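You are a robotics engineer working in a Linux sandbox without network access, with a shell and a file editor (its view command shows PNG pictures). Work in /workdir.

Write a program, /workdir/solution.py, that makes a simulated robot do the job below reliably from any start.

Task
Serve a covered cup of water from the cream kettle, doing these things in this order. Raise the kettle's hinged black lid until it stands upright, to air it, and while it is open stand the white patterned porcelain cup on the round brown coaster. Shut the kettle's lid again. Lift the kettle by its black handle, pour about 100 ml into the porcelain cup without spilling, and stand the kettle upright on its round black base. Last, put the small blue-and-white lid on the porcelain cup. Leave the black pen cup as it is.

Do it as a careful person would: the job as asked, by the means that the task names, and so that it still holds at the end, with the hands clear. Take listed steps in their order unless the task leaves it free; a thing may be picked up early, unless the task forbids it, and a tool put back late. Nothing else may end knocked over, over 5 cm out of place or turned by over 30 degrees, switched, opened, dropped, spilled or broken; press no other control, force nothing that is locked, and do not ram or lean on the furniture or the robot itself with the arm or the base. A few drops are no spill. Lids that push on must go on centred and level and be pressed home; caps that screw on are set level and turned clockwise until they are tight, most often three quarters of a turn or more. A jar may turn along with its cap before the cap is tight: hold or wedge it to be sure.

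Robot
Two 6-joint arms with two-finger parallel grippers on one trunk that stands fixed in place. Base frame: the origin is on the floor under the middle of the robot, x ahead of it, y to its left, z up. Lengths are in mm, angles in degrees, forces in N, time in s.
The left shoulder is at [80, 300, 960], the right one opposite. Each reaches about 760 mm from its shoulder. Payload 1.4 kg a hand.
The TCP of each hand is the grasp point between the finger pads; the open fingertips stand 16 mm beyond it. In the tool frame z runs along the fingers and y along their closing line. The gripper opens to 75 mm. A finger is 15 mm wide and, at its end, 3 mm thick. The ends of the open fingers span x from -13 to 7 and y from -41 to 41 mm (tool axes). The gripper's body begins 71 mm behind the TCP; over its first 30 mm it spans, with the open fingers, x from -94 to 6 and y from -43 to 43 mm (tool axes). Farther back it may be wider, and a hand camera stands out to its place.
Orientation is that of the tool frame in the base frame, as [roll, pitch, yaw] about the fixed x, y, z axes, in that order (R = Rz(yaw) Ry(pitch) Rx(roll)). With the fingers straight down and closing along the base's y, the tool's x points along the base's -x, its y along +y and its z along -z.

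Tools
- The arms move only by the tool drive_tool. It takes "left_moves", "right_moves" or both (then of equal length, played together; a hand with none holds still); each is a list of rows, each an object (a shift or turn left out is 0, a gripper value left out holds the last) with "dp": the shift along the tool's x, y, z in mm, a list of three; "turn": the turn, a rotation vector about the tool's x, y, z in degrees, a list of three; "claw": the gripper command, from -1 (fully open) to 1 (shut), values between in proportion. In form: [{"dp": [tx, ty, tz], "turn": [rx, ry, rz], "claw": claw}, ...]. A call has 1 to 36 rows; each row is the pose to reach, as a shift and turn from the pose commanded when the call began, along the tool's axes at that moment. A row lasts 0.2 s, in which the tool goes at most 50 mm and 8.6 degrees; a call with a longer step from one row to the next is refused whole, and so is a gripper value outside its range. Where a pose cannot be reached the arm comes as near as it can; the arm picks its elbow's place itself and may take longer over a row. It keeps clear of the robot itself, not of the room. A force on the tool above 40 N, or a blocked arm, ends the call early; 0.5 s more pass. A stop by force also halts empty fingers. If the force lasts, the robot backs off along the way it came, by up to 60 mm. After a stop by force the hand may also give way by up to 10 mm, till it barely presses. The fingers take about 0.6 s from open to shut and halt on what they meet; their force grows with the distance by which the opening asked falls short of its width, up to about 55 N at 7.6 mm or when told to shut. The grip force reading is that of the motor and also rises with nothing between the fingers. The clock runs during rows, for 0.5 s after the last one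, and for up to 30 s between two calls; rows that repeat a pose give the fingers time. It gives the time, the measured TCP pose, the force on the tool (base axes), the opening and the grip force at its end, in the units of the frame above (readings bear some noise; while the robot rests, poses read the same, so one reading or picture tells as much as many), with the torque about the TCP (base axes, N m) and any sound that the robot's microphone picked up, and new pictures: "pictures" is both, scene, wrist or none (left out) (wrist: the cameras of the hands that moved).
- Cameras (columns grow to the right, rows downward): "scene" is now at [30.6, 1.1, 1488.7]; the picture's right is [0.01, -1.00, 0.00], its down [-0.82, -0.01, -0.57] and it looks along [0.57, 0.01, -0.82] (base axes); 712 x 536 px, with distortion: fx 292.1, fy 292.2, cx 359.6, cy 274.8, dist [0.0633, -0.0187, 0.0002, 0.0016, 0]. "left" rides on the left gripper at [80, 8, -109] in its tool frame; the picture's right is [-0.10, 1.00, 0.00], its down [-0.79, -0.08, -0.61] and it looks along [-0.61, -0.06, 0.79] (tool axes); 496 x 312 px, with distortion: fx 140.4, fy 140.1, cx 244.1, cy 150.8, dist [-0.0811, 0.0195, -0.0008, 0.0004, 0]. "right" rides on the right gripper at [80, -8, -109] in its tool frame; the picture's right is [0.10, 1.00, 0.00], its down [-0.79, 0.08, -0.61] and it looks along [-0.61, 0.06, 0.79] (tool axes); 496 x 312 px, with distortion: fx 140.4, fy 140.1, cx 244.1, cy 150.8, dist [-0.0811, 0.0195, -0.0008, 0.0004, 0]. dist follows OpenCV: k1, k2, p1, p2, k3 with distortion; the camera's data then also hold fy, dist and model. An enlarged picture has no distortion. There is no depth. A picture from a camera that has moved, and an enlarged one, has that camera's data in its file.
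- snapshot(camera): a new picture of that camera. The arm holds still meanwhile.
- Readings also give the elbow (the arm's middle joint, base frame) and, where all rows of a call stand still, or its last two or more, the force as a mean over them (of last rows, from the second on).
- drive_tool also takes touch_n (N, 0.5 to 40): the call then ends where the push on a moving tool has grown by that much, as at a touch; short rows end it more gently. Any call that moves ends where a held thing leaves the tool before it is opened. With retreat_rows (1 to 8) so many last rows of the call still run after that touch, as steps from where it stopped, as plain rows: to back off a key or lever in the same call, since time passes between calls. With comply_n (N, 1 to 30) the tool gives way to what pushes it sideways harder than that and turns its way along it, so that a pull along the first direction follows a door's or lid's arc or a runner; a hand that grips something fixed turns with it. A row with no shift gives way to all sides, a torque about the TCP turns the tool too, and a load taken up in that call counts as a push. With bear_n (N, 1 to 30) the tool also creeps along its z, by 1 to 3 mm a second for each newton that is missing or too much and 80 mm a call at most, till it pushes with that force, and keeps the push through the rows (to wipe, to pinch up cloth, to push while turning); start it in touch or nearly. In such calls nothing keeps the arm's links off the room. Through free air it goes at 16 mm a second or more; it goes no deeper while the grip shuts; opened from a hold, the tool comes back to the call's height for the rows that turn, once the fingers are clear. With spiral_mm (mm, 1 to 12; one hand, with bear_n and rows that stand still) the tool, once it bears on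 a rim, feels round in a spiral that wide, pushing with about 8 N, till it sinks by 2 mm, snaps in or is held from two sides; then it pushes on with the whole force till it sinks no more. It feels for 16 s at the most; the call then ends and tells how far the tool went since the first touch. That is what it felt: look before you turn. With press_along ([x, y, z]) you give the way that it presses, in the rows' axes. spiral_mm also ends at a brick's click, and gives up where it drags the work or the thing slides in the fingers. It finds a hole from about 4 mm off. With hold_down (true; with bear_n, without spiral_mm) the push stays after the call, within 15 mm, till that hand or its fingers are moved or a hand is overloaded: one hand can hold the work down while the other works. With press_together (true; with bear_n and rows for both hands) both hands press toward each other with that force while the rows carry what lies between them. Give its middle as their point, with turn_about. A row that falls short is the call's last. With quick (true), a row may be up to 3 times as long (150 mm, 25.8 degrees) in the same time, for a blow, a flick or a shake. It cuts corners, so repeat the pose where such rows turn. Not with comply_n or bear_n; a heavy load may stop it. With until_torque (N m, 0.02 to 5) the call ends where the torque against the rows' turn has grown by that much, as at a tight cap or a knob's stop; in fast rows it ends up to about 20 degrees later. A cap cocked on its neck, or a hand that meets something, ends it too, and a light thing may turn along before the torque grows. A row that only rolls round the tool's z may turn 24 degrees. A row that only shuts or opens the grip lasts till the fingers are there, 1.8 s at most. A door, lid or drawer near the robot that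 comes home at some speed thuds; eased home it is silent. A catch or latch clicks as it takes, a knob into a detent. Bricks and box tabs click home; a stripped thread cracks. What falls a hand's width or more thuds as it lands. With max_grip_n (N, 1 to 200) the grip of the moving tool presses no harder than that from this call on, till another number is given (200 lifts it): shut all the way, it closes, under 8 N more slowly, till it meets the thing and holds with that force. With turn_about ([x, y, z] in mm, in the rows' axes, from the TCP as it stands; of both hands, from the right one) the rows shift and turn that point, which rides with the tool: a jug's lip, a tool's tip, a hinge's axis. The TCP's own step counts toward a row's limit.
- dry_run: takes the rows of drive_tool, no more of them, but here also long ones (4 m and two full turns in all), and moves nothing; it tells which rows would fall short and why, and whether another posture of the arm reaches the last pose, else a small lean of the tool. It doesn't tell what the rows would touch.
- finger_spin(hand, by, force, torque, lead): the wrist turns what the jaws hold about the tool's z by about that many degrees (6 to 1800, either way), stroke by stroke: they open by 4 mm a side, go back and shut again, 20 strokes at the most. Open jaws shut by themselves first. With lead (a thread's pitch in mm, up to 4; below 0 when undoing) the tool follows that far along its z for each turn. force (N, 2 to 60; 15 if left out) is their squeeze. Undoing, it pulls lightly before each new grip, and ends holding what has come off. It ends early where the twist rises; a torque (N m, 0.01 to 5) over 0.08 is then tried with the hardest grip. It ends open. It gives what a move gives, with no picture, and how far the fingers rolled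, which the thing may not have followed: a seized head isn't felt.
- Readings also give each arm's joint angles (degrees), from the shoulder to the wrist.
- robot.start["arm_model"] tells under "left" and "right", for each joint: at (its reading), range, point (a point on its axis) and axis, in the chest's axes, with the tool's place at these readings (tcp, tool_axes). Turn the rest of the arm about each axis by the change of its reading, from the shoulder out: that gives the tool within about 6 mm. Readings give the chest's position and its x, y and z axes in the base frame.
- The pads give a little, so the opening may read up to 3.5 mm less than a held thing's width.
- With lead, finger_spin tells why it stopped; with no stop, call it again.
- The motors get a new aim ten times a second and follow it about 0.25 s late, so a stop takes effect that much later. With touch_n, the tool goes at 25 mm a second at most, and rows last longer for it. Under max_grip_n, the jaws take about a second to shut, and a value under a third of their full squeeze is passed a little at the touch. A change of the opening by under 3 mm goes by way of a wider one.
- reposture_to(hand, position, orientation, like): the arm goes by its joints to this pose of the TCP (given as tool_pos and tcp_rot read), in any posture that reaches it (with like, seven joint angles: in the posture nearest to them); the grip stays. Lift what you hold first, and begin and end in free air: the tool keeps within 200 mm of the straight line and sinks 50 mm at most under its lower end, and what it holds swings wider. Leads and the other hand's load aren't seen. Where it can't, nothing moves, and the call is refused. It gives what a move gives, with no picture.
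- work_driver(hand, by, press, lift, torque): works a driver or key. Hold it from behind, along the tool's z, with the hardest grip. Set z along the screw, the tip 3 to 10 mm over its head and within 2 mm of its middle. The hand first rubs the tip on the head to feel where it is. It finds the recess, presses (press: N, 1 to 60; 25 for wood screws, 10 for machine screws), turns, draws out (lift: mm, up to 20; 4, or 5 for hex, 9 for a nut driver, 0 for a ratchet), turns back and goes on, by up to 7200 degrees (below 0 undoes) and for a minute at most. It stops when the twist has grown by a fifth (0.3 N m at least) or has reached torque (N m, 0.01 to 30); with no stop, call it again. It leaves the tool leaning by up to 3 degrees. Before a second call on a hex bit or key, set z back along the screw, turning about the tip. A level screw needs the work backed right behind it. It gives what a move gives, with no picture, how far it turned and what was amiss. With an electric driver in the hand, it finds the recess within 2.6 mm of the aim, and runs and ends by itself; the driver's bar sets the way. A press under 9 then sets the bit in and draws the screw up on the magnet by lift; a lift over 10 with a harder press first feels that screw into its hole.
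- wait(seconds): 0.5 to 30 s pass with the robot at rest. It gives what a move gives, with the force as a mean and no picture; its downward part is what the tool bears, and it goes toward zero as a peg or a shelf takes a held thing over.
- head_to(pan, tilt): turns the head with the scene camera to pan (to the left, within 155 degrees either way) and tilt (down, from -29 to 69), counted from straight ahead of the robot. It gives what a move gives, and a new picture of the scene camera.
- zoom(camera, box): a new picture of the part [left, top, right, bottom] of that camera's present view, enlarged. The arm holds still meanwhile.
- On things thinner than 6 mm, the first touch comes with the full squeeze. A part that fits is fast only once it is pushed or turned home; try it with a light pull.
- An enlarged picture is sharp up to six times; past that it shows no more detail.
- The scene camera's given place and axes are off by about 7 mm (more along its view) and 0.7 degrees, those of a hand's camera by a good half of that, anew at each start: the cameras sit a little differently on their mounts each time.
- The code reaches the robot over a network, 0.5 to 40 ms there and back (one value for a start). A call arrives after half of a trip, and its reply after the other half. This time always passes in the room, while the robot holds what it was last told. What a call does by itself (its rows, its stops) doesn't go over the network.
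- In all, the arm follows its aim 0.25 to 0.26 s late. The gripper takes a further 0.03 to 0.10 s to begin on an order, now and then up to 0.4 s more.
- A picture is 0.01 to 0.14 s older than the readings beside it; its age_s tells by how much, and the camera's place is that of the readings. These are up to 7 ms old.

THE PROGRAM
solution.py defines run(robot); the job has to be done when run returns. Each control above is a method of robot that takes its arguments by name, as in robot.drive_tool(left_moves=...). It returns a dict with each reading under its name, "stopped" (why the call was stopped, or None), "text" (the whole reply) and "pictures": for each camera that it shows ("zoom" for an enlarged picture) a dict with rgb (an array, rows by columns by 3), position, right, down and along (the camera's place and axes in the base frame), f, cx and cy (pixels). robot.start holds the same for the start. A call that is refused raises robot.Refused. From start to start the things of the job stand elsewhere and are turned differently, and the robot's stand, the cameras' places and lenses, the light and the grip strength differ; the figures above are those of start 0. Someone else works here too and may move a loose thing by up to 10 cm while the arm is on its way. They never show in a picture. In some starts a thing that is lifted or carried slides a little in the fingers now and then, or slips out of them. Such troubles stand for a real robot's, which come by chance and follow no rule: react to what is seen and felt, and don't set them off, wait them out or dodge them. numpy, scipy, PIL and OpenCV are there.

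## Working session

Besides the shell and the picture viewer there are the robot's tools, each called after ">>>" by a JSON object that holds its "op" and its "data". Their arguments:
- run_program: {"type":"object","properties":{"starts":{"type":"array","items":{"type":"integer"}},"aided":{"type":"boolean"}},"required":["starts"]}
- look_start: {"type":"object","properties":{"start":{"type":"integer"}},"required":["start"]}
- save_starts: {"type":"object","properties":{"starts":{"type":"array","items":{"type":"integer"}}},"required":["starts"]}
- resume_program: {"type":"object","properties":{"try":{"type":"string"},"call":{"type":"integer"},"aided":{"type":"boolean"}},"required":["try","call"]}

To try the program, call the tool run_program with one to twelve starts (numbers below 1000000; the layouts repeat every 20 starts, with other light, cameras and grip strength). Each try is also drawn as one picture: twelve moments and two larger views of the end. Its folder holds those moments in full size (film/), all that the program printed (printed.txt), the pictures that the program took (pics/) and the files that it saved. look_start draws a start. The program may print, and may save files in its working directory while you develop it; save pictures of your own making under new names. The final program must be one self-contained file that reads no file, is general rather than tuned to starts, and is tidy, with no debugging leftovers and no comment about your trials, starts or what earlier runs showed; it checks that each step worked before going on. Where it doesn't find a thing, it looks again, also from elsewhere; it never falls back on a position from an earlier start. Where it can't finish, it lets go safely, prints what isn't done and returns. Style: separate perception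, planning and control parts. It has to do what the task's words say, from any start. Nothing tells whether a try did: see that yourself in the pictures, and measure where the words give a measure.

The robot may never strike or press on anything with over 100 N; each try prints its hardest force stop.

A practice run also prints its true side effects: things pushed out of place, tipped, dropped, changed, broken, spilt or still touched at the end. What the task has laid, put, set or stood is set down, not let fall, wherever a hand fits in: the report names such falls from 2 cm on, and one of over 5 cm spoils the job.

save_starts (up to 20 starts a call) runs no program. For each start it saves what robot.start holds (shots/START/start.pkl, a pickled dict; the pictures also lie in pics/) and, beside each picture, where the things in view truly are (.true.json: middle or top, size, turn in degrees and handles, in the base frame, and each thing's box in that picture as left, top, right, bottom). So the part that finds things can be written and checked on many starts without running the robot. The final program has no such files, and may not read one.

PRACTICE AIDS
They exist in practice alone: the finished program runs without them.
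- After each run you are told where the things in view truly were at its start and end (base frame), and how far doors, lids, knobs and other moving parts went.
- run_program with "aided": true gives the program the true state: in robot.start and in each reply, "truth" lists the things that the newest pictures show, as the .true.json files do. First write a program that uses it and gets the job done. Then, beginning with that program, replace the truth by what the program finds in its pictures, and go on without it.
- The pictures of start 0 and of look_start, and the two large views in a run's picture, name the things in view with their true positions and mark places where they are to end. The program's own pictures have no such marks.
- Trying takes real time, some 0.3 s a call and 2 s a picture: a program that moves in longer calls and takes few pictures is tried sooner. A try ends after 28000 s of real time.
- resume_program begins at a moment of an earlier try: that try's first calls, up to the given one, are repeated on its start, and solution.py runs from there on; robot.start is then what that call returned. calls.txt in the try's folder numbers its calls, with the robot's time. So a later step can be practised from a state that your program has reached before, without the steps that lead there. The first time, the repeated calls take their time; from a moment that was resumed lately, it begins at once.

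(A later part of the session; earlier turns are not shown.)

```bash
cd /workdir && ls -la . src dev && cat src/a_geometry.py
```

```text
.:
total 52
drwxr-xr-x  8 agent agent  4096 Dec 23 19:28 .
drwxr-xr-x 22 root  root   4096 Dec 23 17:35 ..
drwxr-xr-x  2 agent agent  4096 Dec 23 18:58 dev
drwxr-xr-x  2 agent agent  4096 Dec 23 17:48 pics
drwxr-xr-x 27 agent agent  4096 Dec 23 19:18 runs
drwxr-xr-x 22 agent agent  4096 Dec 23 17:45 shots
-rw-r--r--  1 agent agent 10333 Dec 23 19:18 solution.py
drwxr-xr-x  2 agent agent  4096 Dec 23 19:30 src
drwxr-xr-x  3 agent agent  4096 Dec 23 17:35 start0
-rw-r--r--  1 agent agent   774 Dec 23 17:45 truth.py

dev:
total 44
drwxr-xr-x 2 agent agent 4096 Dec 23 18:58 .
drwxr-xr-x 8 agent agent 4096 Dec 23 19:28 ..
-rw-r--r-- 1 agent agent 1148 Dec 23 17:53 cam.py
-rw-r--r-- 1 agent agent 2007 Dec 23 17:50 kin.py
-rw-r--r-- 1 agent agent 2268 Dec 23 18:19 kin2.py
-rwxr-xr-x 1 agent agent   74 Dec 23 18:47 mk.sh
-rw-r--r-- 1 agent agent  599 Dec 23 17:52 mont.py
-rw-r--r-- 1 agent agent 5057 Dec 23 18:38 mot.py
-rw-r--r-- 1 agent agent 5869 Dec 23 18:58 mot2.py

src:
total 40
drwxr-xr-x 2 agent agent  4096 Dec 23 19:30 .
drwxr-xr-x 8 agent agent  4096 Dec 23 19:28 ..
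-rw-r--r-- 1 agent agent  5943 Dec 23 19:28 a_geometry.py
-rw-r--r-- 1 agent agent  3375 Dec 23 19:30 b_shapes.py
-rw-r--r-- 1 agent agent 12091 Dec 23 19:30 d_planning.py
-rw-r--r-- 1 agent agent  6806 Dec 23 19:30 e_control.py
"""Serve a covered cup of water from the kettle.

The parts, in order: geometry, the known shapes, perception, planning, control, and the job itself.
Lengths are in mm, angles in degrees and forces in N, in the robot's base frame unless noted.
"""
from itertools import product
from typing import NamedTuple

import cv2
import numpy as np
from scipy.spatial.transform import Rotation


class Trouble(Exception):
    """A step did not go as planned."""


# ======================================================================================
# Geometry
# ======================================================================================

X, Y, UP = np.eye(3)
SIDES = ("left", "right")
norm = np.linalg.norm


def unit(v):
    return v / norm(v, axis=-1, keepdims=True)


def matrix(turn):
    return cv2.Rodrigues(np.radians(np.asarray(turn, float)))[0]


def turn_of(R):
    return Rotation.from_matrix(R).as_rotvec(degrees=True)


def rot(axis, angle):
    return matrix(axis * angle)


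def sin(angle):
    return np.sin(np.radians(angle))


def cos(angle):
    return np.cos(np.radians(angle))


def flat(bearing):
    """Level unit vectors at these bearings."""
    return np.stack([cos(bearing), sin(bearing), np.zeros(np.shape(bearing))], -1)


def bearing_of(v):
    return np.degrees(np.arctan2(v[1], v[0]))


def angle_between(a, b):
    return np.degrees(np.arccos(np.clip(a @ b, -1, 1)))


def apart(a, b):
    """Level distance between two points."""
    return norm((a - b)[..., :2], axis=-1)


class Pose(NamedTuple):
    p: np.ndarray
    R: np.ndarray = np.eye(3)

    def __matmul__(self, other):
        return Pose(self.at(other.p), self.R @ other.R)

    def at(self, points):
        return np.asarray(points, float) @ self.R.T + self.p

    def inverse(self):
        return Pose(-self.R.T @ self.p, self.R.T)

    def shifted(self, shift):
        return Pose(self.p + shift, self.R)

    def backed(self, distance):
        return self.shifted(-distance * self.R[:, 2])

    def turned(self, R, centre):
        return Pose(centre + R @ (self.p - centre), R @ self.R)

    def gap(self, other):
        """Distance and angle to another pose."""
        return norm(other.p - self.p), norm(turn_of(other.R @ self.R.T))

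    def towards(self, other, part):
        turn = turn_of(other.R @ self.R.T)
        return Pose(self.p + part * (other.p - self.p), matrix(part * turn) @ self.R)

    def upright(self):
        return Pose(self.p, rot(UP, bearing_of(self.R[:, 1]) - 90))


def subdivide(poses, step, turn):
    """The way through these poses, without the first, in steps of limited length and angle."""
    way = []
    for a, b in zip(poses, poses[1:]):
        distance, angle = a.gap(b)
        count = int(max(distance / step, angle / turn)) + 1
        way += [a.towards(b, (i + 1) / count) for i in range(count)]
    return way


def tool_axes(heading, pitch, roll=0.0):
    """Fingers along a heading and pitched down; with no roll they close level, camera below."""
    return rot(UP, heading) @ rot(Y, pitch + 90) @ rot(UP, roll)


class Chain:
    """Kinematics of one arm: azimuth, shoulder, elbow, wrist pitch, wrist yaw, roll."""

    UPPER, FORE, LINK, HAND, OFFSET, NECK, BEND = 264.0, 252.2, 74.0, 166.3, 44.0, 20.0, 13.8
    LOW = np.array([-148, -88, 2, -88, -88, -118.0])
    HIGH = np.array([148, 118, 175, 88, 88, 118.0])

    def __init__(self, side):
        self.sign = 1 if side == "left" else -1
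        self.root = np.array([60.0, 300.0 * self.sign, 960.0])

    def solve(self, pose):
        """Joint angles for a tool pose, and the room (mm) that is left to the arm's limits."""
        x, z = pose.R[:, 0], pose.R[:, 2]
        wrist = pose.p - self.OFFSET * x - self.HAND * z - self.root
        azimuth = bearing_of(wrist)
        out = flat(azimuth)
        link = np.degrees(np.arctan2(z @ out, z[2])) % 360
        a, b = wrist @ out - self.NECK - self.LINK * sin(link), wrist[2] - self.LINK * cos(link)
        span = np.hypot(a, b)
        fold = (span ** 2 - self.UPPER ** 2 - self.FORE ** 2) / (2 * self.UPPER * self.FORE)
        fold = np.degrees(np.arccos(np.clip(fold, -1, 1)))
        lean = np.arctan2(self.FORE * sin(fold), self.UPPER + self.FORE * cos(fold))
        shoulder, elbow = np.degrees(np.arctan2(a, b) - lean), fold + self.BEND
        plain = cos(link) * out - sin(link) * UP
        roll = np.degrees(np.arctan2(-pose.R[:, 1] @ plain, x @ plain))
        yaw = 90 - angle_between(z, flat(azimuth + 90))
        q = np.array([azimuth, shoulder, elbow, link - shoulder - elbow, yaw, roll])
        return q, min(self.UPPER + self.FORE - span, 2 * (q - self.LOW).min(), 2 * (self.HIGH - q).min())

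    def joints(self, pose):
        return self.solve(pose)[0]

    def room(self, pose):
        return self.solve(pose)[1]

    def skeleton(self, q):
        """Shoulder, elbow, wrist pitch joint and wrist yaw joint."""
        out = flat(q[0])
        slopes = np.array([90, q[1], q[1] + q[2] - self.BEND, q[1:4].sum()])[:, None]
        lengths = np.array([self.NECK, self.UPPER, self.FORE, self.LINK])[:, None]
        return self.root + np.cumsum(lengths * (sin(slopes) * out + cos(slopes) * UP), axis=0)

    def pose(self, q):
        R = rot(UP, q[0]) @ rot(Y, q[1:4].sum()) @ rot(X, -q[4]) @ rot(UP, q[5])
        return Pose(self.skeleton(q)[-1] + R @ [self.OFFSET, 0, self.HAND], R)

    def torques(self, q, weight, centre):
        """Joint torques (N m) that hold a weight whose centre is given in the tool frame."""
        shoulder, elbow, pitch, yaw = self.skeleton(q)
        pose, across = self.pose(q), flat(q[0] + 90)
        axes = np.array([UP, across, across, across, -rot(across, q[1:4].sum()) @ flat(q[0]), pose.R[:, 2]])
        levers = pose.at(centre) - np.array([self.root, shoulder, elbow, pitch, yaw, yaw])
        return weight * np.cross(axes, levers)[:, 2] / 1000


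CHAINS = {side: Chain(side) for side in SIDES}
```

```bash
cd /workdir && cat src/b_shapes.py && cat src/d_planning.py
```

```text
# ======================================================================================
# The known shapes. A thing's frame has its origin at the middle of its foot; the
# kettle's x axis points to its spout.
# ======================================================================================

DESK = 780.0
CUP_RADIUS, CUP_BORE, CUP_HEIGHT = 37.7, 34.0, 85.0
CUP_LID_RADIUS, CUP_LID_HEIGHT = 39.8, 32.0
COASTER_RADIUS, COASTER_HEIGHT = 63.5, 8.0
BASE_RADIUS, BASE_HEIGHT, BASE_FLOOR = 90.4, 22.0, 16.5
PEN_CUP_RADIUS, PEN_CUP_HEIGHT = 36.0, 106.0
KETTLE_RADIUS = 78.0
LIP = np.array([77.0, 0.0, 194.0])
HINGE = np.array([-62.0, 0.0, 199.0])
KNOB = np.array([13.0, 0.0, 222.0])
TOP_BAR = np.array([-75.0, 0.0, 172.0])
LID_OPEN = 82.0

# Upright cylinders (x, y, radius, height) that enclose each standing thing.
POSTS = {
    "kettle": [(0, 0, 80, 110), (0, 0, 72, 210), (13, 0, 15, 228), (66, 0, 14, 196),
               (-92, 0, 14, 184), (-122, 0, 16, 180), (-50, 88, 20, 30)],
    "cup": [(0, 0, 39, CUP_HEIGHT)],
    "cup lid": [(0, 0, 40, 18), (0, 0, 10, CUP_LID_HEIGHT)],
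    "coaster": [(0, 0, COASTER_RADIUS, COASTER_HEIGHT)],
    "base": [(0, 0, BASE_RADIUS, BASE_HEIGHT)],
    "pen cup": [(0, 0, 38, PEN_CUP_HEIGHT)],
}
OPEN_LID_POSTS = [(-62, 0, 40, 300), (-52, 45, 20, 300), (-52, -45, 20, 300)]


def ring(radius, height, count):
    return flat(np.arange(count) * 360 / count) * radius + height * UP


def balls(points, radius):
    return np.column_stack([points, np.broadcast_to(radius, len(points))])


def placed(pose, shape):
    return balls(pose.at(shape[:, :3]), shape[:, 3])


# Balls (x, y, z, radius) that fill whatever moves.
BALLS = {
    "kettle": np.vstack([[(0, 0, 78, 74), (0, 0, 138, 67), (62, 0, 184, 14), (13, 0, 220, 13),
                          (-55, 92, 24, 16), (-120, 0, 60, 20), (-122, 0, 110, 18), (-115, 0, 160, 22)],
                         balls(ring(64, 14, 12), 14), balls(ring(48, 190, 10), 14)]),
    "cup": np.vstack([[(0, 0, 46, 38)], balls(ring(20, 8, 6), 8), balls(ring(30, 77, 8), 8)]),
    "cup lid": balls(ring(32, 8, 8), 8),
}
FINGERS = np.array([(x, sign * y, z, r) for sign in (1, -1)
                    for x, y, z, r in ((0, 22, 8, 8), (-12, 24, -16, 18), (-32, 26, -48, 28))])
PALM = np.array([(-64, 28, -86, 34), (-64, -28, -86, 34), (-22, 28, -86, 32), (-22, -28, -86, 32),
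                 (-44, 0, -122, 38), (-44, 0, -166, 42), (-88, 0, -166, 36)], float)


def hand_balls(side):
    """The gripper's body and the camera on its stalk."""
    stalk = np.array([(x, CHAINS[side].sign * 8, -109, 8) for x in (10, 28, 46, 62)])
    return np.vstack([PALM, stalk, (80, CHAINS[side].sign * 8, -109, 19)])


def arm_balls(side, pose):
    """The whole arm but for its fingers."""
    chain = CHAINS[side]
    shoulder, elbow, pitch, yaw = chain.skeleton(chain.joints(pose))
    parts = np.linspace(0.15, 0.85, 6)[:, None]
    return np.vstack([placed(pose, hand_balls(side)),
                      balls([shoulder, elbow, pitch, (pitch + yaw) / 2], [55, 62, 42, 40]),
                      balls(shoulder + parts * (elbow - shoulder), 40),
                      balls(elbow + parts * (pitch - elbow), np.linspace(48, 32, 6))])


def lid_pose(kettle, angle):
    """The kettle's frame, carried along with its lid when that is raised."""
    return kettle @ Pose(np.zeros(3)).turned(rot(Y, -angle), HINGE)


# ======================================================================================
# Planning
# ======================================================================================

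PARKED = {side: Pose(np.array([240.0, 390.0 * chain.sign, 1030.0]), tool_axes(20 * chain.sign, 70))
          for side, chain in CHAINS.items()}
TRUNK = (0, 0, 130, 2000)


class Room:
    """What one arm has to keep clear of."""

    def __init__(self, scene, side, target=None, held=None):
        self.side, self.chain = side, CHAINS[side]
        other = PARKED[SIDES[1 - SIDES.index(side)]].p
        posts = [(TRUNK, None), ((other[0] - 20, other[1], 100, 2000), None)]
        for name, pose in scene.things.items():
            raised = OPEN_LID_POSTS if name == "kettle" and scene.lid_angle > 10 else []
            for x, y, radius, height in POSTS[name] + raised if name != held else []:
                centre = pose.at([x, y, height])
                posts.append(((centre[0], centre[1], radius, centre[2]), name))
        self.posts = np.array([post for post, _ in posts], float)
        self.others = self.posts[[name is None or name != target for _, name in posts]]

    @staticmethod
    def gap(shape, posts):
        across = apart(shape[:, None], posts[None]) - posts[:, 2]
        above = shape[:, 2:3] - posts[:, 3]
        gaps = np.where((across > 0) & (above > 0), np.hypot(across, above), np.maximum(across, above))
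        return (gaps - shape[:, 3:]).min()

    def margin(self, hand, load=None):
        """The least room (mm) to the arm's limits and to the things around; load is in the tool frame."""
        reach = self.chain.room(hand)
        if reach < 0:
            return reach - 100
        body = arm_balls(self.side, hand)
        tips = placed(hand, FINGERS if load is None else np.vstack([FINGERS, load]))
        return min(reach + 12, (body[:, 2] - body[:, 3]).min() - DESK,
                   self.gap(body[body[:, 0] > 170], self.posts), self.gap(tips, self.others))

    def least(self, hands, load=None):
        least = np.inf
        for hand in hands:
            least = min(least, self.margin(hand, load))
            if least < 0:
                break
        return least


def best(options, what):
    """The best of (margin, cost, plan): room counts up to 30 mm, and the cost is taken off."""
    options = [(min(margin, 30) - cost, plan) for margin, cost, plan in options if margin > 3]
    if not options:
        raise Trouble(f"there is no way to {what}")
    return max(options, key=lambda option: option[0])[1]


def free_way(room, start, end):
    """A way for the empty hand, even in the joints, with a high stop if need be."""
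    def through(stops):
        way = []
        for a, b in zip(stops, stops[1:]):
            qa, qb = room.chain.joints(a), room.chain.joints(b)
            count = int(max(a.gap(b)[0] / 30, abs(qb - qa).max() / 5)) + 1
            way += [room.chain.pose(qa + (qb - qa) * (i + 1) / count) for i in range(count)]
        return way

    def raised(pose, rise, pull):
        return pose.shifted(rise * UP - pull * flat(bearing_of(pose.p - room.chain.root)))

    wanted = min(30, room.margin(start), room.margin(end)) - 3
    found = []
    for rise, pull in sorted(product((0, 60, 130, 200), (0, 70, 140)), key=sum):
        high = [raised(start, rise, pull), raised(end, rise, pull)]
        for stops in [high[:1], high[1:], high] if rise + pull else [[]]:
            if all(room.chain.room(stop) > 0 for stop in stops):
                way = through([start] + stops + [end])
                found.append((room.least(way), way))
                if found[-1][0] >= wanted:
                    return way
    return max(found, key=lambda option: option[0])[1]


def carry_way(room, name, start, end, hand_for, heights):
    """Poses of a held thing from start to end: upright, as low as may be, and round what is in the way."""
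    load = placed(hand_for(start).inverse() @ start, BALLS[name])
    across = flat(bearing_of(end.p - start.p) + 90)
    options = []
    for height, swerve in product(heights, (0, 50, -50, 100, -100, 160, -160, 230, -230)):
        a, b = (pose.shifted(max(0, DESK + height - pose.p[2]) * UP) for pose in (start, end))
        middle = [a.towards(b, part).shifted(swerve * across) for part in (0.25, 0.75)]
        stops = [start, a] + middle + [b, end]
        margin = room.least(map(hand_for, subdivide(stops[1:-1], 30, 10)), load)
        options.append((margin, height / 8 + abs(swerve) / 40, stops))
    return best(options, f"carry the {name}")


class Grasp(NamedTuple):
    side: str
    grip: Pose  # the hand in the thing's frame
    approach: np.ndarray  # from there to where the hand waits, in the hand's frame
    target: str

    def at(self, thing):
        return thing @ self.grip

    def before(self, thing):
        return self.at(thing) @ Pose(self.approach)


def plan_knob(scene):
    """Take the knob of the kettle's lid from the side, so that the hand mostly rolls with the lid."""
    kettle, options = scene.things["kettle"], []
    for side, hand, slant, pitch in product(SIDES, (1, -1), range(-30, 31, 10), (5, 15)):
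        room = Room(scene._replace(lid_angle=0), side, "kettle")
        grip = Pose(KNOB + (pitch / 5 - 3) * UP, tool_axes(-hand * (90 - slant), pitch))
        grasp = Grasp(side, grip, -65 * UP, "kettle")
        lids = [lid_pose(kettle, angle) for angle in (0, 30, 60, LID_OPEN + 3)]
        margin = room.least([grasp.at(lid) for lid in lids] + [grasp.before(lid) for lid in lids[::3]])
        options.append((margin, abs(slant) / 5 + pitch / 5 + strain(side, grasp.at(kettle)), grasp))
    return best(options, "reach the kettle's lid")


def strain(side, hand):
    """A mild cost for a bent wrist and a long reach."""
    chain = CHAINS[side]
    return abs(chain.joints(hand)[4]) / 20 + apart(hand.p, chain.root) / 200


def plan_transfer(scene, name, goal, grips, approach):
    """A grasp on a round thing and its pose at the goal, which may be turned about the upright."""
    thing, options = Pose(scene.things[name].p), []
    for side in SIDES:
        pick, place = Room(scene, side, name), Room(scene, side, scene.under(goal, name), name)
        root = CHAINS[side].root
        for grip, cost in grips:
            def choose(room, point):
                choices = []
                for turn in range(-45, 46, 15):
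                    R = rot(UP, bearing_of(point - root) + turn)
                    hand = Pose(point, R) @ grip
                    margin = room.least([hand, hand @ Pose(approach(grip)), hand.shifted(45 * UP)])
                    choices.append((min(margin, 30) - abs(turn) / 10, margin, R))
                return max(choices, key=lambda choice: choice[0])
            first, last = choose(pick, thing.p), choose(place, goal)
            grasp = Grasp(side, Pose(np.zeros(3), first[2]) @ grip, approach(grip), name)
            margin = min(first[1], last[1])
            cost += min(margin, 30) - min(first[0], last[0]) + strain(side, grasp.at(thing))
            options.append((margin, cost, (grasp, Pose(goal, last[2] @ first[2].T))))
    return best(options, f"move the {name}")


def plan_cup(scene):
    """Pinch the cup's wall at its rim, since the cup is wider than the gripper opens."""
    grips = []
    for pitch, hand in product((25, 30, 35, 42, 50, 60), (1, -1)):
        depth = min(6, pitch / 2 - 12)
        point = np.array([0, hand * (CUP_RADIUS + CUP_BORE) / 2, CUP_HEIGHT - depth])
        grips.append((Pose(point, tool_axes(0, pitch)), (60 - pitch) / 3))
    goal = scene.things["coaster"].p + COASTER_HEIGHT * UP
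    return plan_transfer(scene, "cup", goal, grips, lambda grip: 35 * grip.R[2] - 35 * UP)


def plan_cup_lid(scene):
    """Take the cup's lid by its knob with the fingertips."""
    grips = []
    for pitch in (35, 45, 55, 68):
        R = tool_axes(0, pitch)
        grips.append((Pose((CUP_LID_HEIGHT - 2) * UP - R @ [-1, 0, 9], R), (68 - pitch) / 4))
    goal = scene.things["cup"].p + CUP_HEIGHT * UP
    return plan_transfer(scene, "cup lid", goal, grips, lambda grip: 15 * grip.R[2] - 30 * UP)


def pouring(cup, bearing, tilt):
    """The kettle's pose at a tilt: the lip nears the cup as the foot swings up behind."""
    R = rot(UP, bearing) @ rot(Y, tilt)
    lip = cup.p - np.interp(tilt, (0, 30, 60, 72), (75, 62, 26, 16)) * flat(bearing)
    lip[2] = max(cup.p[2] + CUP_HEIGHT + 26, DESK + 52 + LIP[2] * cos(tilt))
    return Pose(lip - R @ LIP, R)


def hidden(eye, points, shape):
    """Which of the points these balls hide from the eye."""
    sight = eye - points
    offset = shape[None, :, :3] - points[:, None]
    part = np.clip(np.einsum("pbk,pk->pb", offset, sight) / (sight ** 2).sum(1)[:, None], 0, 1)
    return (norm(offset - part[..., None] * sight[:, None], axis=2) < shape[:, 3]).any(1)


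def view_into_cup(scene, side, hand, kettle):
    """How much of the cup's far wall the head sees past the arm and the kettle, from 0 to 1."""
    cup = scene.things["cup"].p
    wall = cup + CUP_BORE * flat(bearing_of(cup - scene.eye) + np.arange(-50, 51, 10)) + 45 * UP
    shape = np.vstack([arm_balls(side, hand) + (0, 0, 0, 8), placed(hand, FINGERS), placed(kettle, BALLS["kettle"])])
    return 1 - hidden(scene.eye, wall, shape).mean()


def pour_options(scene, side, hand_for):
    room, cup = Room(scene, side, "cup", "kettle"), scene.things["cup"]
    for bearing in range(-180, 180, 10):
        poses = [pouring(cup, bearing, tilt) for tilt in (84, 0, 30, 60, 94)]
        hands = [hand_for(pose) for pose in poses]
        margin = room.least(hands, placed(hands[0].inverse() @ poses[0], BALLS["kettle"]))
        if margin > 0:
            blind = max(0, 0.7 - view_into_cup(scene, side, hands[0], poses[0]))
            yield margin, 25 * blind + 2 * strain(side, hands[0]), bearing


def stand_options(scene, side, hand_for, spot):
    room = Room(scene, side, scene.under(spot, "kettle"), "kettle")
    for bearing in range(-180, 180, 10):
        kettle = Pose(spot, rot(UP, bearing))
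        hand = hand_for(kettle)
        margin = min(room.least([hand, hand.shifted(45 * UP)], placed(hand.inverse() @ kettle, BALLS["kettle"])),
                     room.margin(hand.backed(70)))
        yield margin, strain(side, hand) - min(room.chain.room(hand), 70) / 10, kettle


def plan_look(scene, side, hand_for, kettle):
    """The nearest pose of the tipped-back kettle that lets the head see into the cup."""
    room, options = Room(scene, side, None, "kettle"), []
    load = placed(hand_for(kettle).inverse() @ kettle, BALLS["kettle"])
    for distance, bearing in product((30, 60, 90, 120, 160, 200), range(0, 360, 30)):
        pose = kettle.shifted(distance * flat(bearing) + 15 * UP)
        if view_into_cup(scene, side, hand_for(pose), pose) > 0.8:
            margin = room.least([hand_for(kettle.towards(pose, part)) for part in (0.5, 1)], load)
            options.append((margin, distance / 10, pose))
    return best(options, "look into the cup")


def plan_handle(scene, pour):
    """Take the handle's top bar from the side, one finger under it, so that nothing hangs on friction."""
    kettle, options = scene.things["kettle"], []
    seat = scene.things["base"].p + BASE_FLOOR * UP
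    for side, hand, slant in product(SIDES, (1, -1), (2, 12)):
        grip = Pose(TOP_BAR, tool_axes(-hand * (90 - slant), 0, hand * 90)).backed(-7 + slant / 4)
        grasp = Grasp(side, grip, -70 * UP, "kettle")
        margin = Room(scene, side, "kettle").least([grasp.at(kettle), grasp.before(kettle)])
        if margin < 0:
            continue
        cost = slant / 2 + strain(side, grasp.at(kettle))
        later = [stand_options(scene, side, grasp.at, seat)] + [pour_options(scene, side, grasp.at)] * pour
        for choices in later:
            room, price, _ = max(choices, key=lambda c: min(c[0], 30) - c[1], default=(-1, 0, None))
            margin, cost = min(margin, room), cost + price
        options.append((margin, cost, grasp))
    return best(options, "handle the kettle")
```

```bash
cd /workdir && cat src/e_control.py
```

```text
# ======================================================================================
# Control
# ======================================================================================

class Link:
    """The robot's calls, with the latest readings kept."""

    def __init__(self, robot):
        self.robot, self.reading = robot, robot.start

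    def call(self, name, **arguments):
        try:
            reply = getattr(self.robot, name)(**arguments)
        except self.robot.Refused as refusal:
            raise Trouble(f"{name} was refused: {refusal}") from None
        if "left_tool_pos" in reply:
            self.reading = reply
        return reply

    def hand(self, side):
        angles = self.reading[side + "_tcp_rot"]
        return Pose(np.array(self.reading[side + "_tool_pos"], float),
                    Rotation.from_euler("xyz", angles, degrees=True).as_matrix())

    def width(self, side):
        return self.reading[side + "_width"]


class Arm:
    """One arm. Its joints are springs with friction, so each command leads its goal by both."""

    STIFFNESS = np.radians([80, 80, 80, 10, 10, 10])  # N m per degree
    FRICTION = np.array([0.25, 0.7, 0.65, 0.5, 0.3, 0.35])  # degrees of lead that start a joint
    HEAVY = 5.0

    def __init__(self, link, side):
        self.link, self.side, self.chain = link, side, CHAINS[side]
        self.goal = self.sent = self.pose
        self.sense, self.trim = np.zeros(6), np.zeros(6)
        self.weight, self.centre = 0.0, np.zeros(3)

    @property
    def pose(self):
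        return self.link.hand(self.side)

    @property
    def width(self):
        return self.link.width(self.side)

    def sag(self, q):
        return self.chain.torques(q, self.weight, self.centre) / self.STIFFNESS

    def friction(self, q):
        return self.FRICTION + 0.05 * abs(self.sag(q))

    def lead(self, q):
        return self.sag(q) + self.sense * self.friction(q)

    def aim(self, goal):
        """The command that takes the hand on to this goal."""
        q, room = self.chain.solve(goal)
        if room < -1:
            raise Trouble(f"the {self.side} arm does not reach")
        self.sense = np.clip(self.sense + 4 * (q - self.chain.joints(self.goal)) / self.FRICTION, -1, 1)
        self.goal = goal
        return self.command(q + self.lead(q) + self.trim)

    def command(self, q):
        low = np.maximum(self.chain.LOW + 0.3, [-999, -999, self.chain.BEND + 4, -999, -999, -999])
        return self.chain.pose(np.clip(q, low, self.chain.HIGH - 0.3))

    def jump(self, command):
        """Go by the joints. Unlike rows, this allows for the sag under a heavy load."""
        reply = self.link.call("reposture_to", hand=self.side, position=command.p.tolist(),
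                               orientation=Rotation.from_matrix(command.R).as_euler("xyz", degrees=True).tolist())
        self.sent = command
        self.check(reply)

    def rows(self, commands, claw=None, **options):
        commands = subdivide([self.sent] + commands, 45, 8)
        for first in range(0, len(commands), 36):
            part = [self.sent.inverse() @ command for command in commands[first:first + 36]]
            moves = [{"dp": row.p.tolist(), "turn": turn_of(row.R).tolist()} for row in part]
            if claw is not None:
                moves = [dict(move, claw=claw) for move in moves]
            reply = self.link.call("drive_tool", **{self.side + "_moves": moves}, **options)
            self.sent = self.sent @ part[-1]
            self.check(reply)

    def check(self, reply):
        if reply["stopped"] or "out of reach" in reply["text"]:
            self.goal = self.sent = self.pose
            self.sense, self.trim = np.zeros(6), np.zeros(6)
            raise Trouble(reply["stopped"] or f"the {self.side} arm fell short")

    def send(self, commands):
        if self.weight < self.HEAVY:
            self.rows(commands)
        else:
            for command in commands:
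                self.jump(command)

    def follow(self, way):
        """Along these poses, easing out at the end."""
        before = ([self.goal] + way)[-2]
        way = way[:-1] + [before.towards(way[-1], part) for part in (0.55, 0.85, 1)]
        self.send([self.aim(pose) for pose in way])

    def move(self, *stops, step=20, turn=5):
        self.follow(subdivide([self.goal, *stops], step, turn))

    def step(self, goal, learn=True):
        """One short step under load, learning from the joints that slid what the load model misses."""
        before = self.chain.joints(self.pose)
        self.jump(self.aim(goal))
        q = self.chain.joints(self.pose)
        sliding = (q - before) * self.sense > 0.12
        missed = self.chain.joints(self.sent) - q - self.lead(q) - self.trim
        self.trim = self.trim + 0.3 * learn * sliding * missed

    def settle(self, distance=1.5, angle=0.6, tries=6):
        """Nudge the joints till the hand reads what it should."""
        goal, last = self.chain.joints(self.goal), None
        for _ in range(tries):
            off, turned = self.pose.gap(self.goal)
            if off < distance and turned < angle:
                break
            q, sent = self.chain.joints(self.pose), self.chain.joints(self.sent)
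            push = np.sign(goal - q) * (abs(goal - q) > 0.06)
            stuck = 0 if last is None else abs(q - last) < 0.03
            sense = np.where(push != 0, push, self.sense)
            nudge = abs(push) * (goal - q) + (0.7 * (sense - self.sense) + 0.4 * stuck * push) * self.friction(goal)
            self.sense, last = sense, q
            self.send([self.command(sent + part * nudge) for part in (0.5, 1)])
        if self.weight:
            q = self.chain.joints(self.pose)
            self.trim = self.chain.joints(self.sent) - q - self.lead(q)

    def reach(self, *stops, **options):
        self.move(*stops, **options)
        self.settle()

    def bear(self, weight, centre=None, sink=0.0):
        """Take up a load, or hand it back to its support, without moving it."""
        self.centre = self.centre if centre is None else centre
        start, trim, goal = self.weight, self.trim, self.goal
        count = int(abs(weight - start) / 3) + 1
        for part in np.arange(1, count + 1) / count:
            self.weight, self.trim = start + part * (weight - start), (1 - part) * trim
            self.jump(self.aim(goal.shifted(-part * sink * UP)))

    def relax(self):
        """Rest where the hand is now."""
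        self.goal, self.weight = self.pose, 0.0
        self.sense, self.trim = np.zeros(6), np.zeros(6)
        self.jump(self.goal)

    def open(self, width):
        self.rows([self.sent] * 2, claw=1 - 2 * width / 75)

    def shut(self, force):
        self.rows([self.sent] * 2, claw=1.0, max_grip_n=force)
```

```bash
cd /workdir && cat dev/cam.py dev/mont.py truth.py dev/mk.sh && sed -n 1,200p dev/mot2.py && ls runs/024_start0 runs/024_start0/pics runs/025_start0/pics | head -120
```

```text
import json,cv2,numpy as np
def load(f):
    p=json.load(open(f[:-4]+'.json'))
    for k in ('position','right','down','along','dist'):
        if k in p: p[k]=np.array(p[k],float)
    p['rgb']=cv2.imread(f)[:,:,::-1].copy()
    return p
def proj(p,X):
    d=np.array(X,float)-p['position']
    x,y,z=d@p['right'],d@p['down'],d@p['along']
    x=x/z;y=y/z
    k=p.get('dist',np.zeros(5)); r=x*x+y*y; g=1+k[0]*r+k[1]*r*r
    xd=x*g+2*k[2]*x*y+k[3]*(r+2*x*x); yd=y*g+k[2]*(r+2*y*y)+2*k[3]*x*y
    return np.stack([p['cx']+p['f']*xd,p['cy']+p.get('fy',p['f'])*yd],-1)
def ray(p,u,v):
    d=p['along']+(u-p['cx'])/p['f']*p['right']+(v-p['cy'])/p['f']*p['down']
    return d/np.linalg.norm(d)
def line(im,p,X,c,s=1):
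    cv2.polylines(im,[np.int32(((proj(p,X)+.5)*s-.5)*16)],False,c,1,cv2.LINE_AA,4)
from scipy.spatial.transform import Rotation as Rot
TH=np.linspace(0,2*np.pi,121)
def circ(c,r,z,t=TH): return np.stack([c[0]+r*np.cos(t),c[1]+r*np.sin(t),np.full_like(t,z)],1)
def adj(p,e):
    q=dict(p); R=Rot.from_rotvec(e[3:],degrees=True).as_matrix(); q['position']=p['position']+e[:3]
    for k in('right','down','along'): q[k]=R@p[k]
    return q
import sys,glob
from PIL import Image, ImageDraw
def mont(fs,out='pics/m.png',cols=3,w=560):
    ims=[Image.open(f).convert('RGB') for f in fs]
    ims=[i.resize((w,int(i.height*w/i.width)),Image.LANCZOS) for i in ims]
    h=max(i.height for i in ims); rows=(len(ims)+cols-1)//cols
    W=Image.new('RGB',(cols*w,rows*h))
    for k,(i,f) in enumerate(zip(ims,fs)):
        ImageDraw.Draw(i).text((3,3),f.split('/')[-1],fill=(0,255,0))
        W.paste(i,((k%cols)*w,(k//cols)*h))
    W.save(out)
if __name__=='__main__':
    cols=int(sys.argv[1]); w=int(sys.argv[2]); mont(sys.argv[3:],cols=cols,w=w)
import json,pickle,sys
import numpy as np
def things(s):
    out={}
    for c in ('scene','left','right'):
        for t in json.load(open(f'shots/{s}/pics/000_{c}.true.json'))['things']:
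            out.setdefault(t['name'],t)
    return out
if __name__=='__main__':
  for s in range(20):
    T=things(s)
    d=pickle.load(open(f'shots/{s}/start.pkl','rb'))
    print(s, 'head',d['head pan, tilt'],'chest',d['chest position'], d['scene']['position'] if 'scene' in d else d['pictures']['scene']['position'])
    for n in ('kettle','kettle lid','kettle switch','kettle base','porcelain cup','coaster','cup lid','pen cup'):
        t=T.get(n)
        if t: print('   ',{k:v for k,v in t.items() if k not in('box','moves','now','tilt')})
        else: print('   ',n,'missing')
#!/bin/bash
cd /workdir; (cat dev/kin2.py dev/mot2.py; cat) > solution.py
VERB=True
np.set_printoptions(precision=1,suppress=True,linewidth=200)
FRICTION=np.array([.25,.75,.7,.6,.3,.35])
STIFF=np.array([80,80,80,10,10,10.])
def pose(r,s): return np.array(r[s+'_tool_pos']), Rot.from_euler('xyz',r[s+'_tcp_rot'],degrees=True).as_matrix()
def extra(r): return [l for l in r['text'].split('\n') if not l.startswith(('t:','left_','right_','chest','head','left joints','right joints','stops so')) and l.strip()]
class Arm:
    def __init__(s,robot,side):
        s.robot=robot; s.side=side; s.r=robot.start; s.p,s.R=pose(s.r,side); s.cmd=(s.p,s.R)
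        s.way=np.zeros(6); s.trim=np.zeros(6); s.W=0; s.com=np.zeros(3)
    def now(s): return pose(s.r,s.side)
    def q(s): return ik(s.side,*s.now())[0]
    def sag(s,q):
        if not s.W: return np.zeros(6)
        R=fk(s.side,q)[1]; F=s.W*UP
        return np.degrees(jac(s.side,q).T@np.r_[F,np.cross(R@s.com/1000,F)]/STIFF)
    def fric(s,q): return FRICTION+.05*abs(s.sag(q))
    def aim(s,q): return fk(s.side,q+s.sag(q)+s.way*s.fric(q)+s.trim)
    def jump(s,c):
        s.r=s.robot.reposture_to(hand=s.side,position=list(map(float,c[0])),orientation=list(Rot.from_matrix(c[1]).as_euler('xyz',degrees=True))); s.cmd=c
        if extra(s.r): print('      TEXT',extra(s.r))
    def repost(s,p,R):
        s.p,s.R=np.array(p,float),R; s.way[:]=0; s.trim[:]=0; s.jump((s.p,s.R))
    def send(s,cmds,claw=None,tag='',**kw):
        if s.W>5 and claw is None:
            for c in cmds: s.jump(c)
            if VERB and tag!='q': s.show(tag)
            return s.r
        while cmds:
            part,cmds=cmds[:36],cmds[36:]; p0,R0=s.cmd
            rows=[{'dp':list(R0.T@(p-p0)),'turn':list(rv(R0.T@R))} for p,R in part]
            if claw is not None:
                for w in rows: w['claw']=claw
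            s.r=r=s.robot.drive_tool(**{s.side+'_moves':rows},**kw); s.cmd=part[-1]
            if extra(r): print('      TEXT',extra(r))
            if r['stopped'] or (VERB and not cmds and tag!='q'): s.show(tag)
            if r['stopped']:
                s.cmd=s.now(); s.p,s.R=s.now(); s.way[:]=0; break
        return r
    def show(s,tag=''):
        r=s.r; pm,Rm=s.now()
        print(r['t'],s.side[0],tag,r['stopped'] or '','pos',pm,'err',pm-s.p,rv(Rm@s.R.T),'dq',np.round(100*(ik(s.side,*s.cmd)[0]-s.q()-s.sag(s.q()))).astype(int),'F',r[s.side+'_contact_force'],'w',r[s.side+'_width'],r.get('sound',''))
    def path(s,poses,step=25,turn=5,ease=True,**kw):
        pts=[]; p0,R0=s.p,s.R
        for p,R in poses:
            p=np.array(p,float); w=rv(R@R0.T); n=int(np.ceil(max(np.linalg.norm(p-p0)/step,np.linalg.norm(w)/turn,1e-3)))
            pts+=[(p0+(p-p0)*i/n,rm(w*i/n)@R0) for i in range(1,n+1)]; p0,R0=p,R
        if ease:
            a=pts[-2] if len(pts)>1 else (s.p,s.R); b=pts.pop(); w=rv(b[1]@a[1].T)
            pts+=[(a[0]+(b[0]-a[0])*f,rm(w*f)@a[1]) for f in (.55,.85,1)]
        q0=ik(s.side,s.p,s.R)[0]; cmds=[]
        for p,R in pts:
            q,m=ik(s.side,p,R)[0],margin(s.side,p,R)
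            if m<0: print('UNREACHABLE',p,m)
            s.way=np.clip(s.way+(q-q0)*4/FRICTION,-1,1); q0=q
            cmds.append(s.aim(q))
        s.p,s.R=pts[-1]
        return s.send(cmds,**kw)
    def go(s,p,R=None,**kw): return s.path([(p,s.R if R is None else R)],**kw)
    def grip(s,w,n=1,**kw): return s.send([s.cmd]*n,claw=1-2*w/75,tag='grip',**kw)
    def settle(s,tol=1.5,ang=.6,n=6):
        q=ik(s.side,s.p,s.R)[0]; k=0; last=None
        for k in range(n):
            pm,Rm=s.now()
            if np.linalg.norm(pm-s.p)<tol and np.linalg.norm(rv(Rm@s.R.T))<ang: break
            qm=s.q(); qc=ik(s.side,*s.cmd)[0]; e=q-qm; sg=np.sign(e)*(abs(e)>.06); f=s.fric(q)
            stuck=0 if last is None else (abs(qm-last)<.03)
            want=np.where(sg!=0,sg,s.way)
            qn=qc+abs(sg)*e+(.7*(want-s.way)+stuck*sg*.4)*f; s.way=want; last=qm
            s.send([fk(s.side,(qc+qn)/2),fk(s.side,qn)]+[fk(s.side,qn)]*int(s.W<5),tag='q')
        qm=s.q(); s.trim=ik(s.side,*s.cmd)[0]-qm-s.sag(qm)-s.way*s.fric(qm) if s.W else np.zeros(6)
        if VERB: s.show('settled%d'%k)
    def to(s,p,R=None,**kw):
        s.go(p,R,**kw); s.settle()
    def load(s,W,n=4):
        q=ik(s.side,s.p,s.R)[0]; W0=s.W; t0=s.trim.copy()
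        for f in np.linspace(0,1,n+1)[1:]:
            s.W=W0+(W-W0)*f; s.trim=t0*(1-f); s.jump(s.aim(q))
        if VERB: s.show('load%g'%W)
def proj(p,X):
    d=np.array(X,float)-p['position']
    x,y,z=d@p['right'],d@p['down'],d@p['along']
    x/=z;y/=z
    k=p.get('dist',np.zeros(5)); r=x*x+y*y; g=1+k[0]*r+k[1]*r*r
    return p['cx']+p['f']*x*g,p['cy']+p['f']*y*g
def zoom(robot,cam,pic,X,h):
    u,v=proj(pic,X)
    return robot.zoom(camera=cam,box=[int(u-h*1.33),int(v-h),int(u+h*1.33),int(v+h)])
def tr(r,*names):
    for t in r.get('truth',[]):
        if t['name'] in names: print('   ',{k:v for k,v in t.items() if k not in('moves','shut_open','axis','size')})
def truth(r): return {t['name']:t for t in r['truth']}
KPTS={('kettle','centre'):(-31,0,98),('kettle','handles'):(-125,0,113),('kettle lid','pivot'):(-62,0,199),('kettle lid','handles'):(13,0,222),('kettle switch','pivot'):(-36,63,22)}
def kpose(r):
    T=truth(r); a=[];b=[]
    for (n,k),v in KPTS.items():
        if n in T and k in T[n]: a.append(v); b.append(np.ravel(T[n][k]))
    a=np.array(a,float); b=np.array(b,float)
    if len(a)<3: return None
    R=Rot.align_vectors(b-b.mean(0),a-a.mean(0))[0].as_matrix()
    return b.mean(0)-R@a.mean(0),R
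def kshow(robot,A):
    k=kpose(robot.snapshot(camera='scene')); p,R=A.now()
    if k is None: print('   kettle not seen'); return
    o,K=k; low=o[2]-78*np.hypot(K[2,0],K[2,1])
    print('   K foot',o,'low %.0f'%(low-780),'az %.1f fwd %.1f side %.1f'%(azim(K[:,0]),np.degrees(np.arcsin(-K[2,0])),np.degrees(np.arcsin(K[2,1]))),'| TCP in K',K.T@(p-o),'z',100*K.T@R[:,2],'y',100*K.T@R[:,1])
    return k
runs/024_start0:
calls.txt
film
film.png
pics
printed.txt
solution.py

runs/024_start0/pics:
042_scene.json
042_scene.png
088_scene.json
088_scene.png
090_scene.json
090_scene.png
091_zoom.json
091_zoom.png
092_left.json
092_left.png
094_scene.json
094_scene.png
095_zoom.json
095_zoom.png
097_scene.json
097_scene.png
098_zoom.json
098_zoom.png
100_scene.json
100_scene.png
101_zoom.json
101_zoom.png
103_scene.json
103_scene.png
104_zoom.json
104_zoom.png
106_scene.json
106_scene.png
107_zoom.json
107_zoom.png
109_scene.json
109_scene.png
110_zoom.json
110_zoom.png
112_scene.json
112_scene.png
113_zoom.json
113_zoom.png
115_scene.json
115_scene.png
116_zoom.json
116_zoom.png
117_left.json
117_left.png
119_scene.json
119_scene.png
120_zoom.json
120_zoom.png
122_scene.json
122_scene.png
123_zoom.json
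123_zoom.png
125_scene.json
125_scene.png
126_zoom.json
126_zoom.png
128_scene.json
128_scene.png
129_zoom.json
129_zoom.png
130_left.json
130_left.png
132_scene.json
132_scene.png
133_zoom.json
133_zoom.png
135_scene.json
135_scene.png
136_zoom.json
136_zoom.png
138_scene.json
138_scene.png
139_zoom.json
139_zoom.png
140_left.json
140_left.png
142_scene.json
142_scene.png
143_zoom.json
143_zoom.png
145_scene.json
145_scene.png
146_zoom.json
146_zoom.png

runs/025_start0/pics:
043_scene.json
043_scene.png
062_scene.json
062_scene.png
067_scene.json
067_scene.png
068_scene.json
068_scene.png
069_zoom.json
069_zoom.png
071_scene.json
071_scene.png
073_scene.json
073_scene.png
075_scene.json
075_scene.png
077_scene.json
077_scene.png
079_scene.json
079_scene.png
081_scene.json
081_scene.png
083_scene.json
083_scene.png
085_scene.json
```

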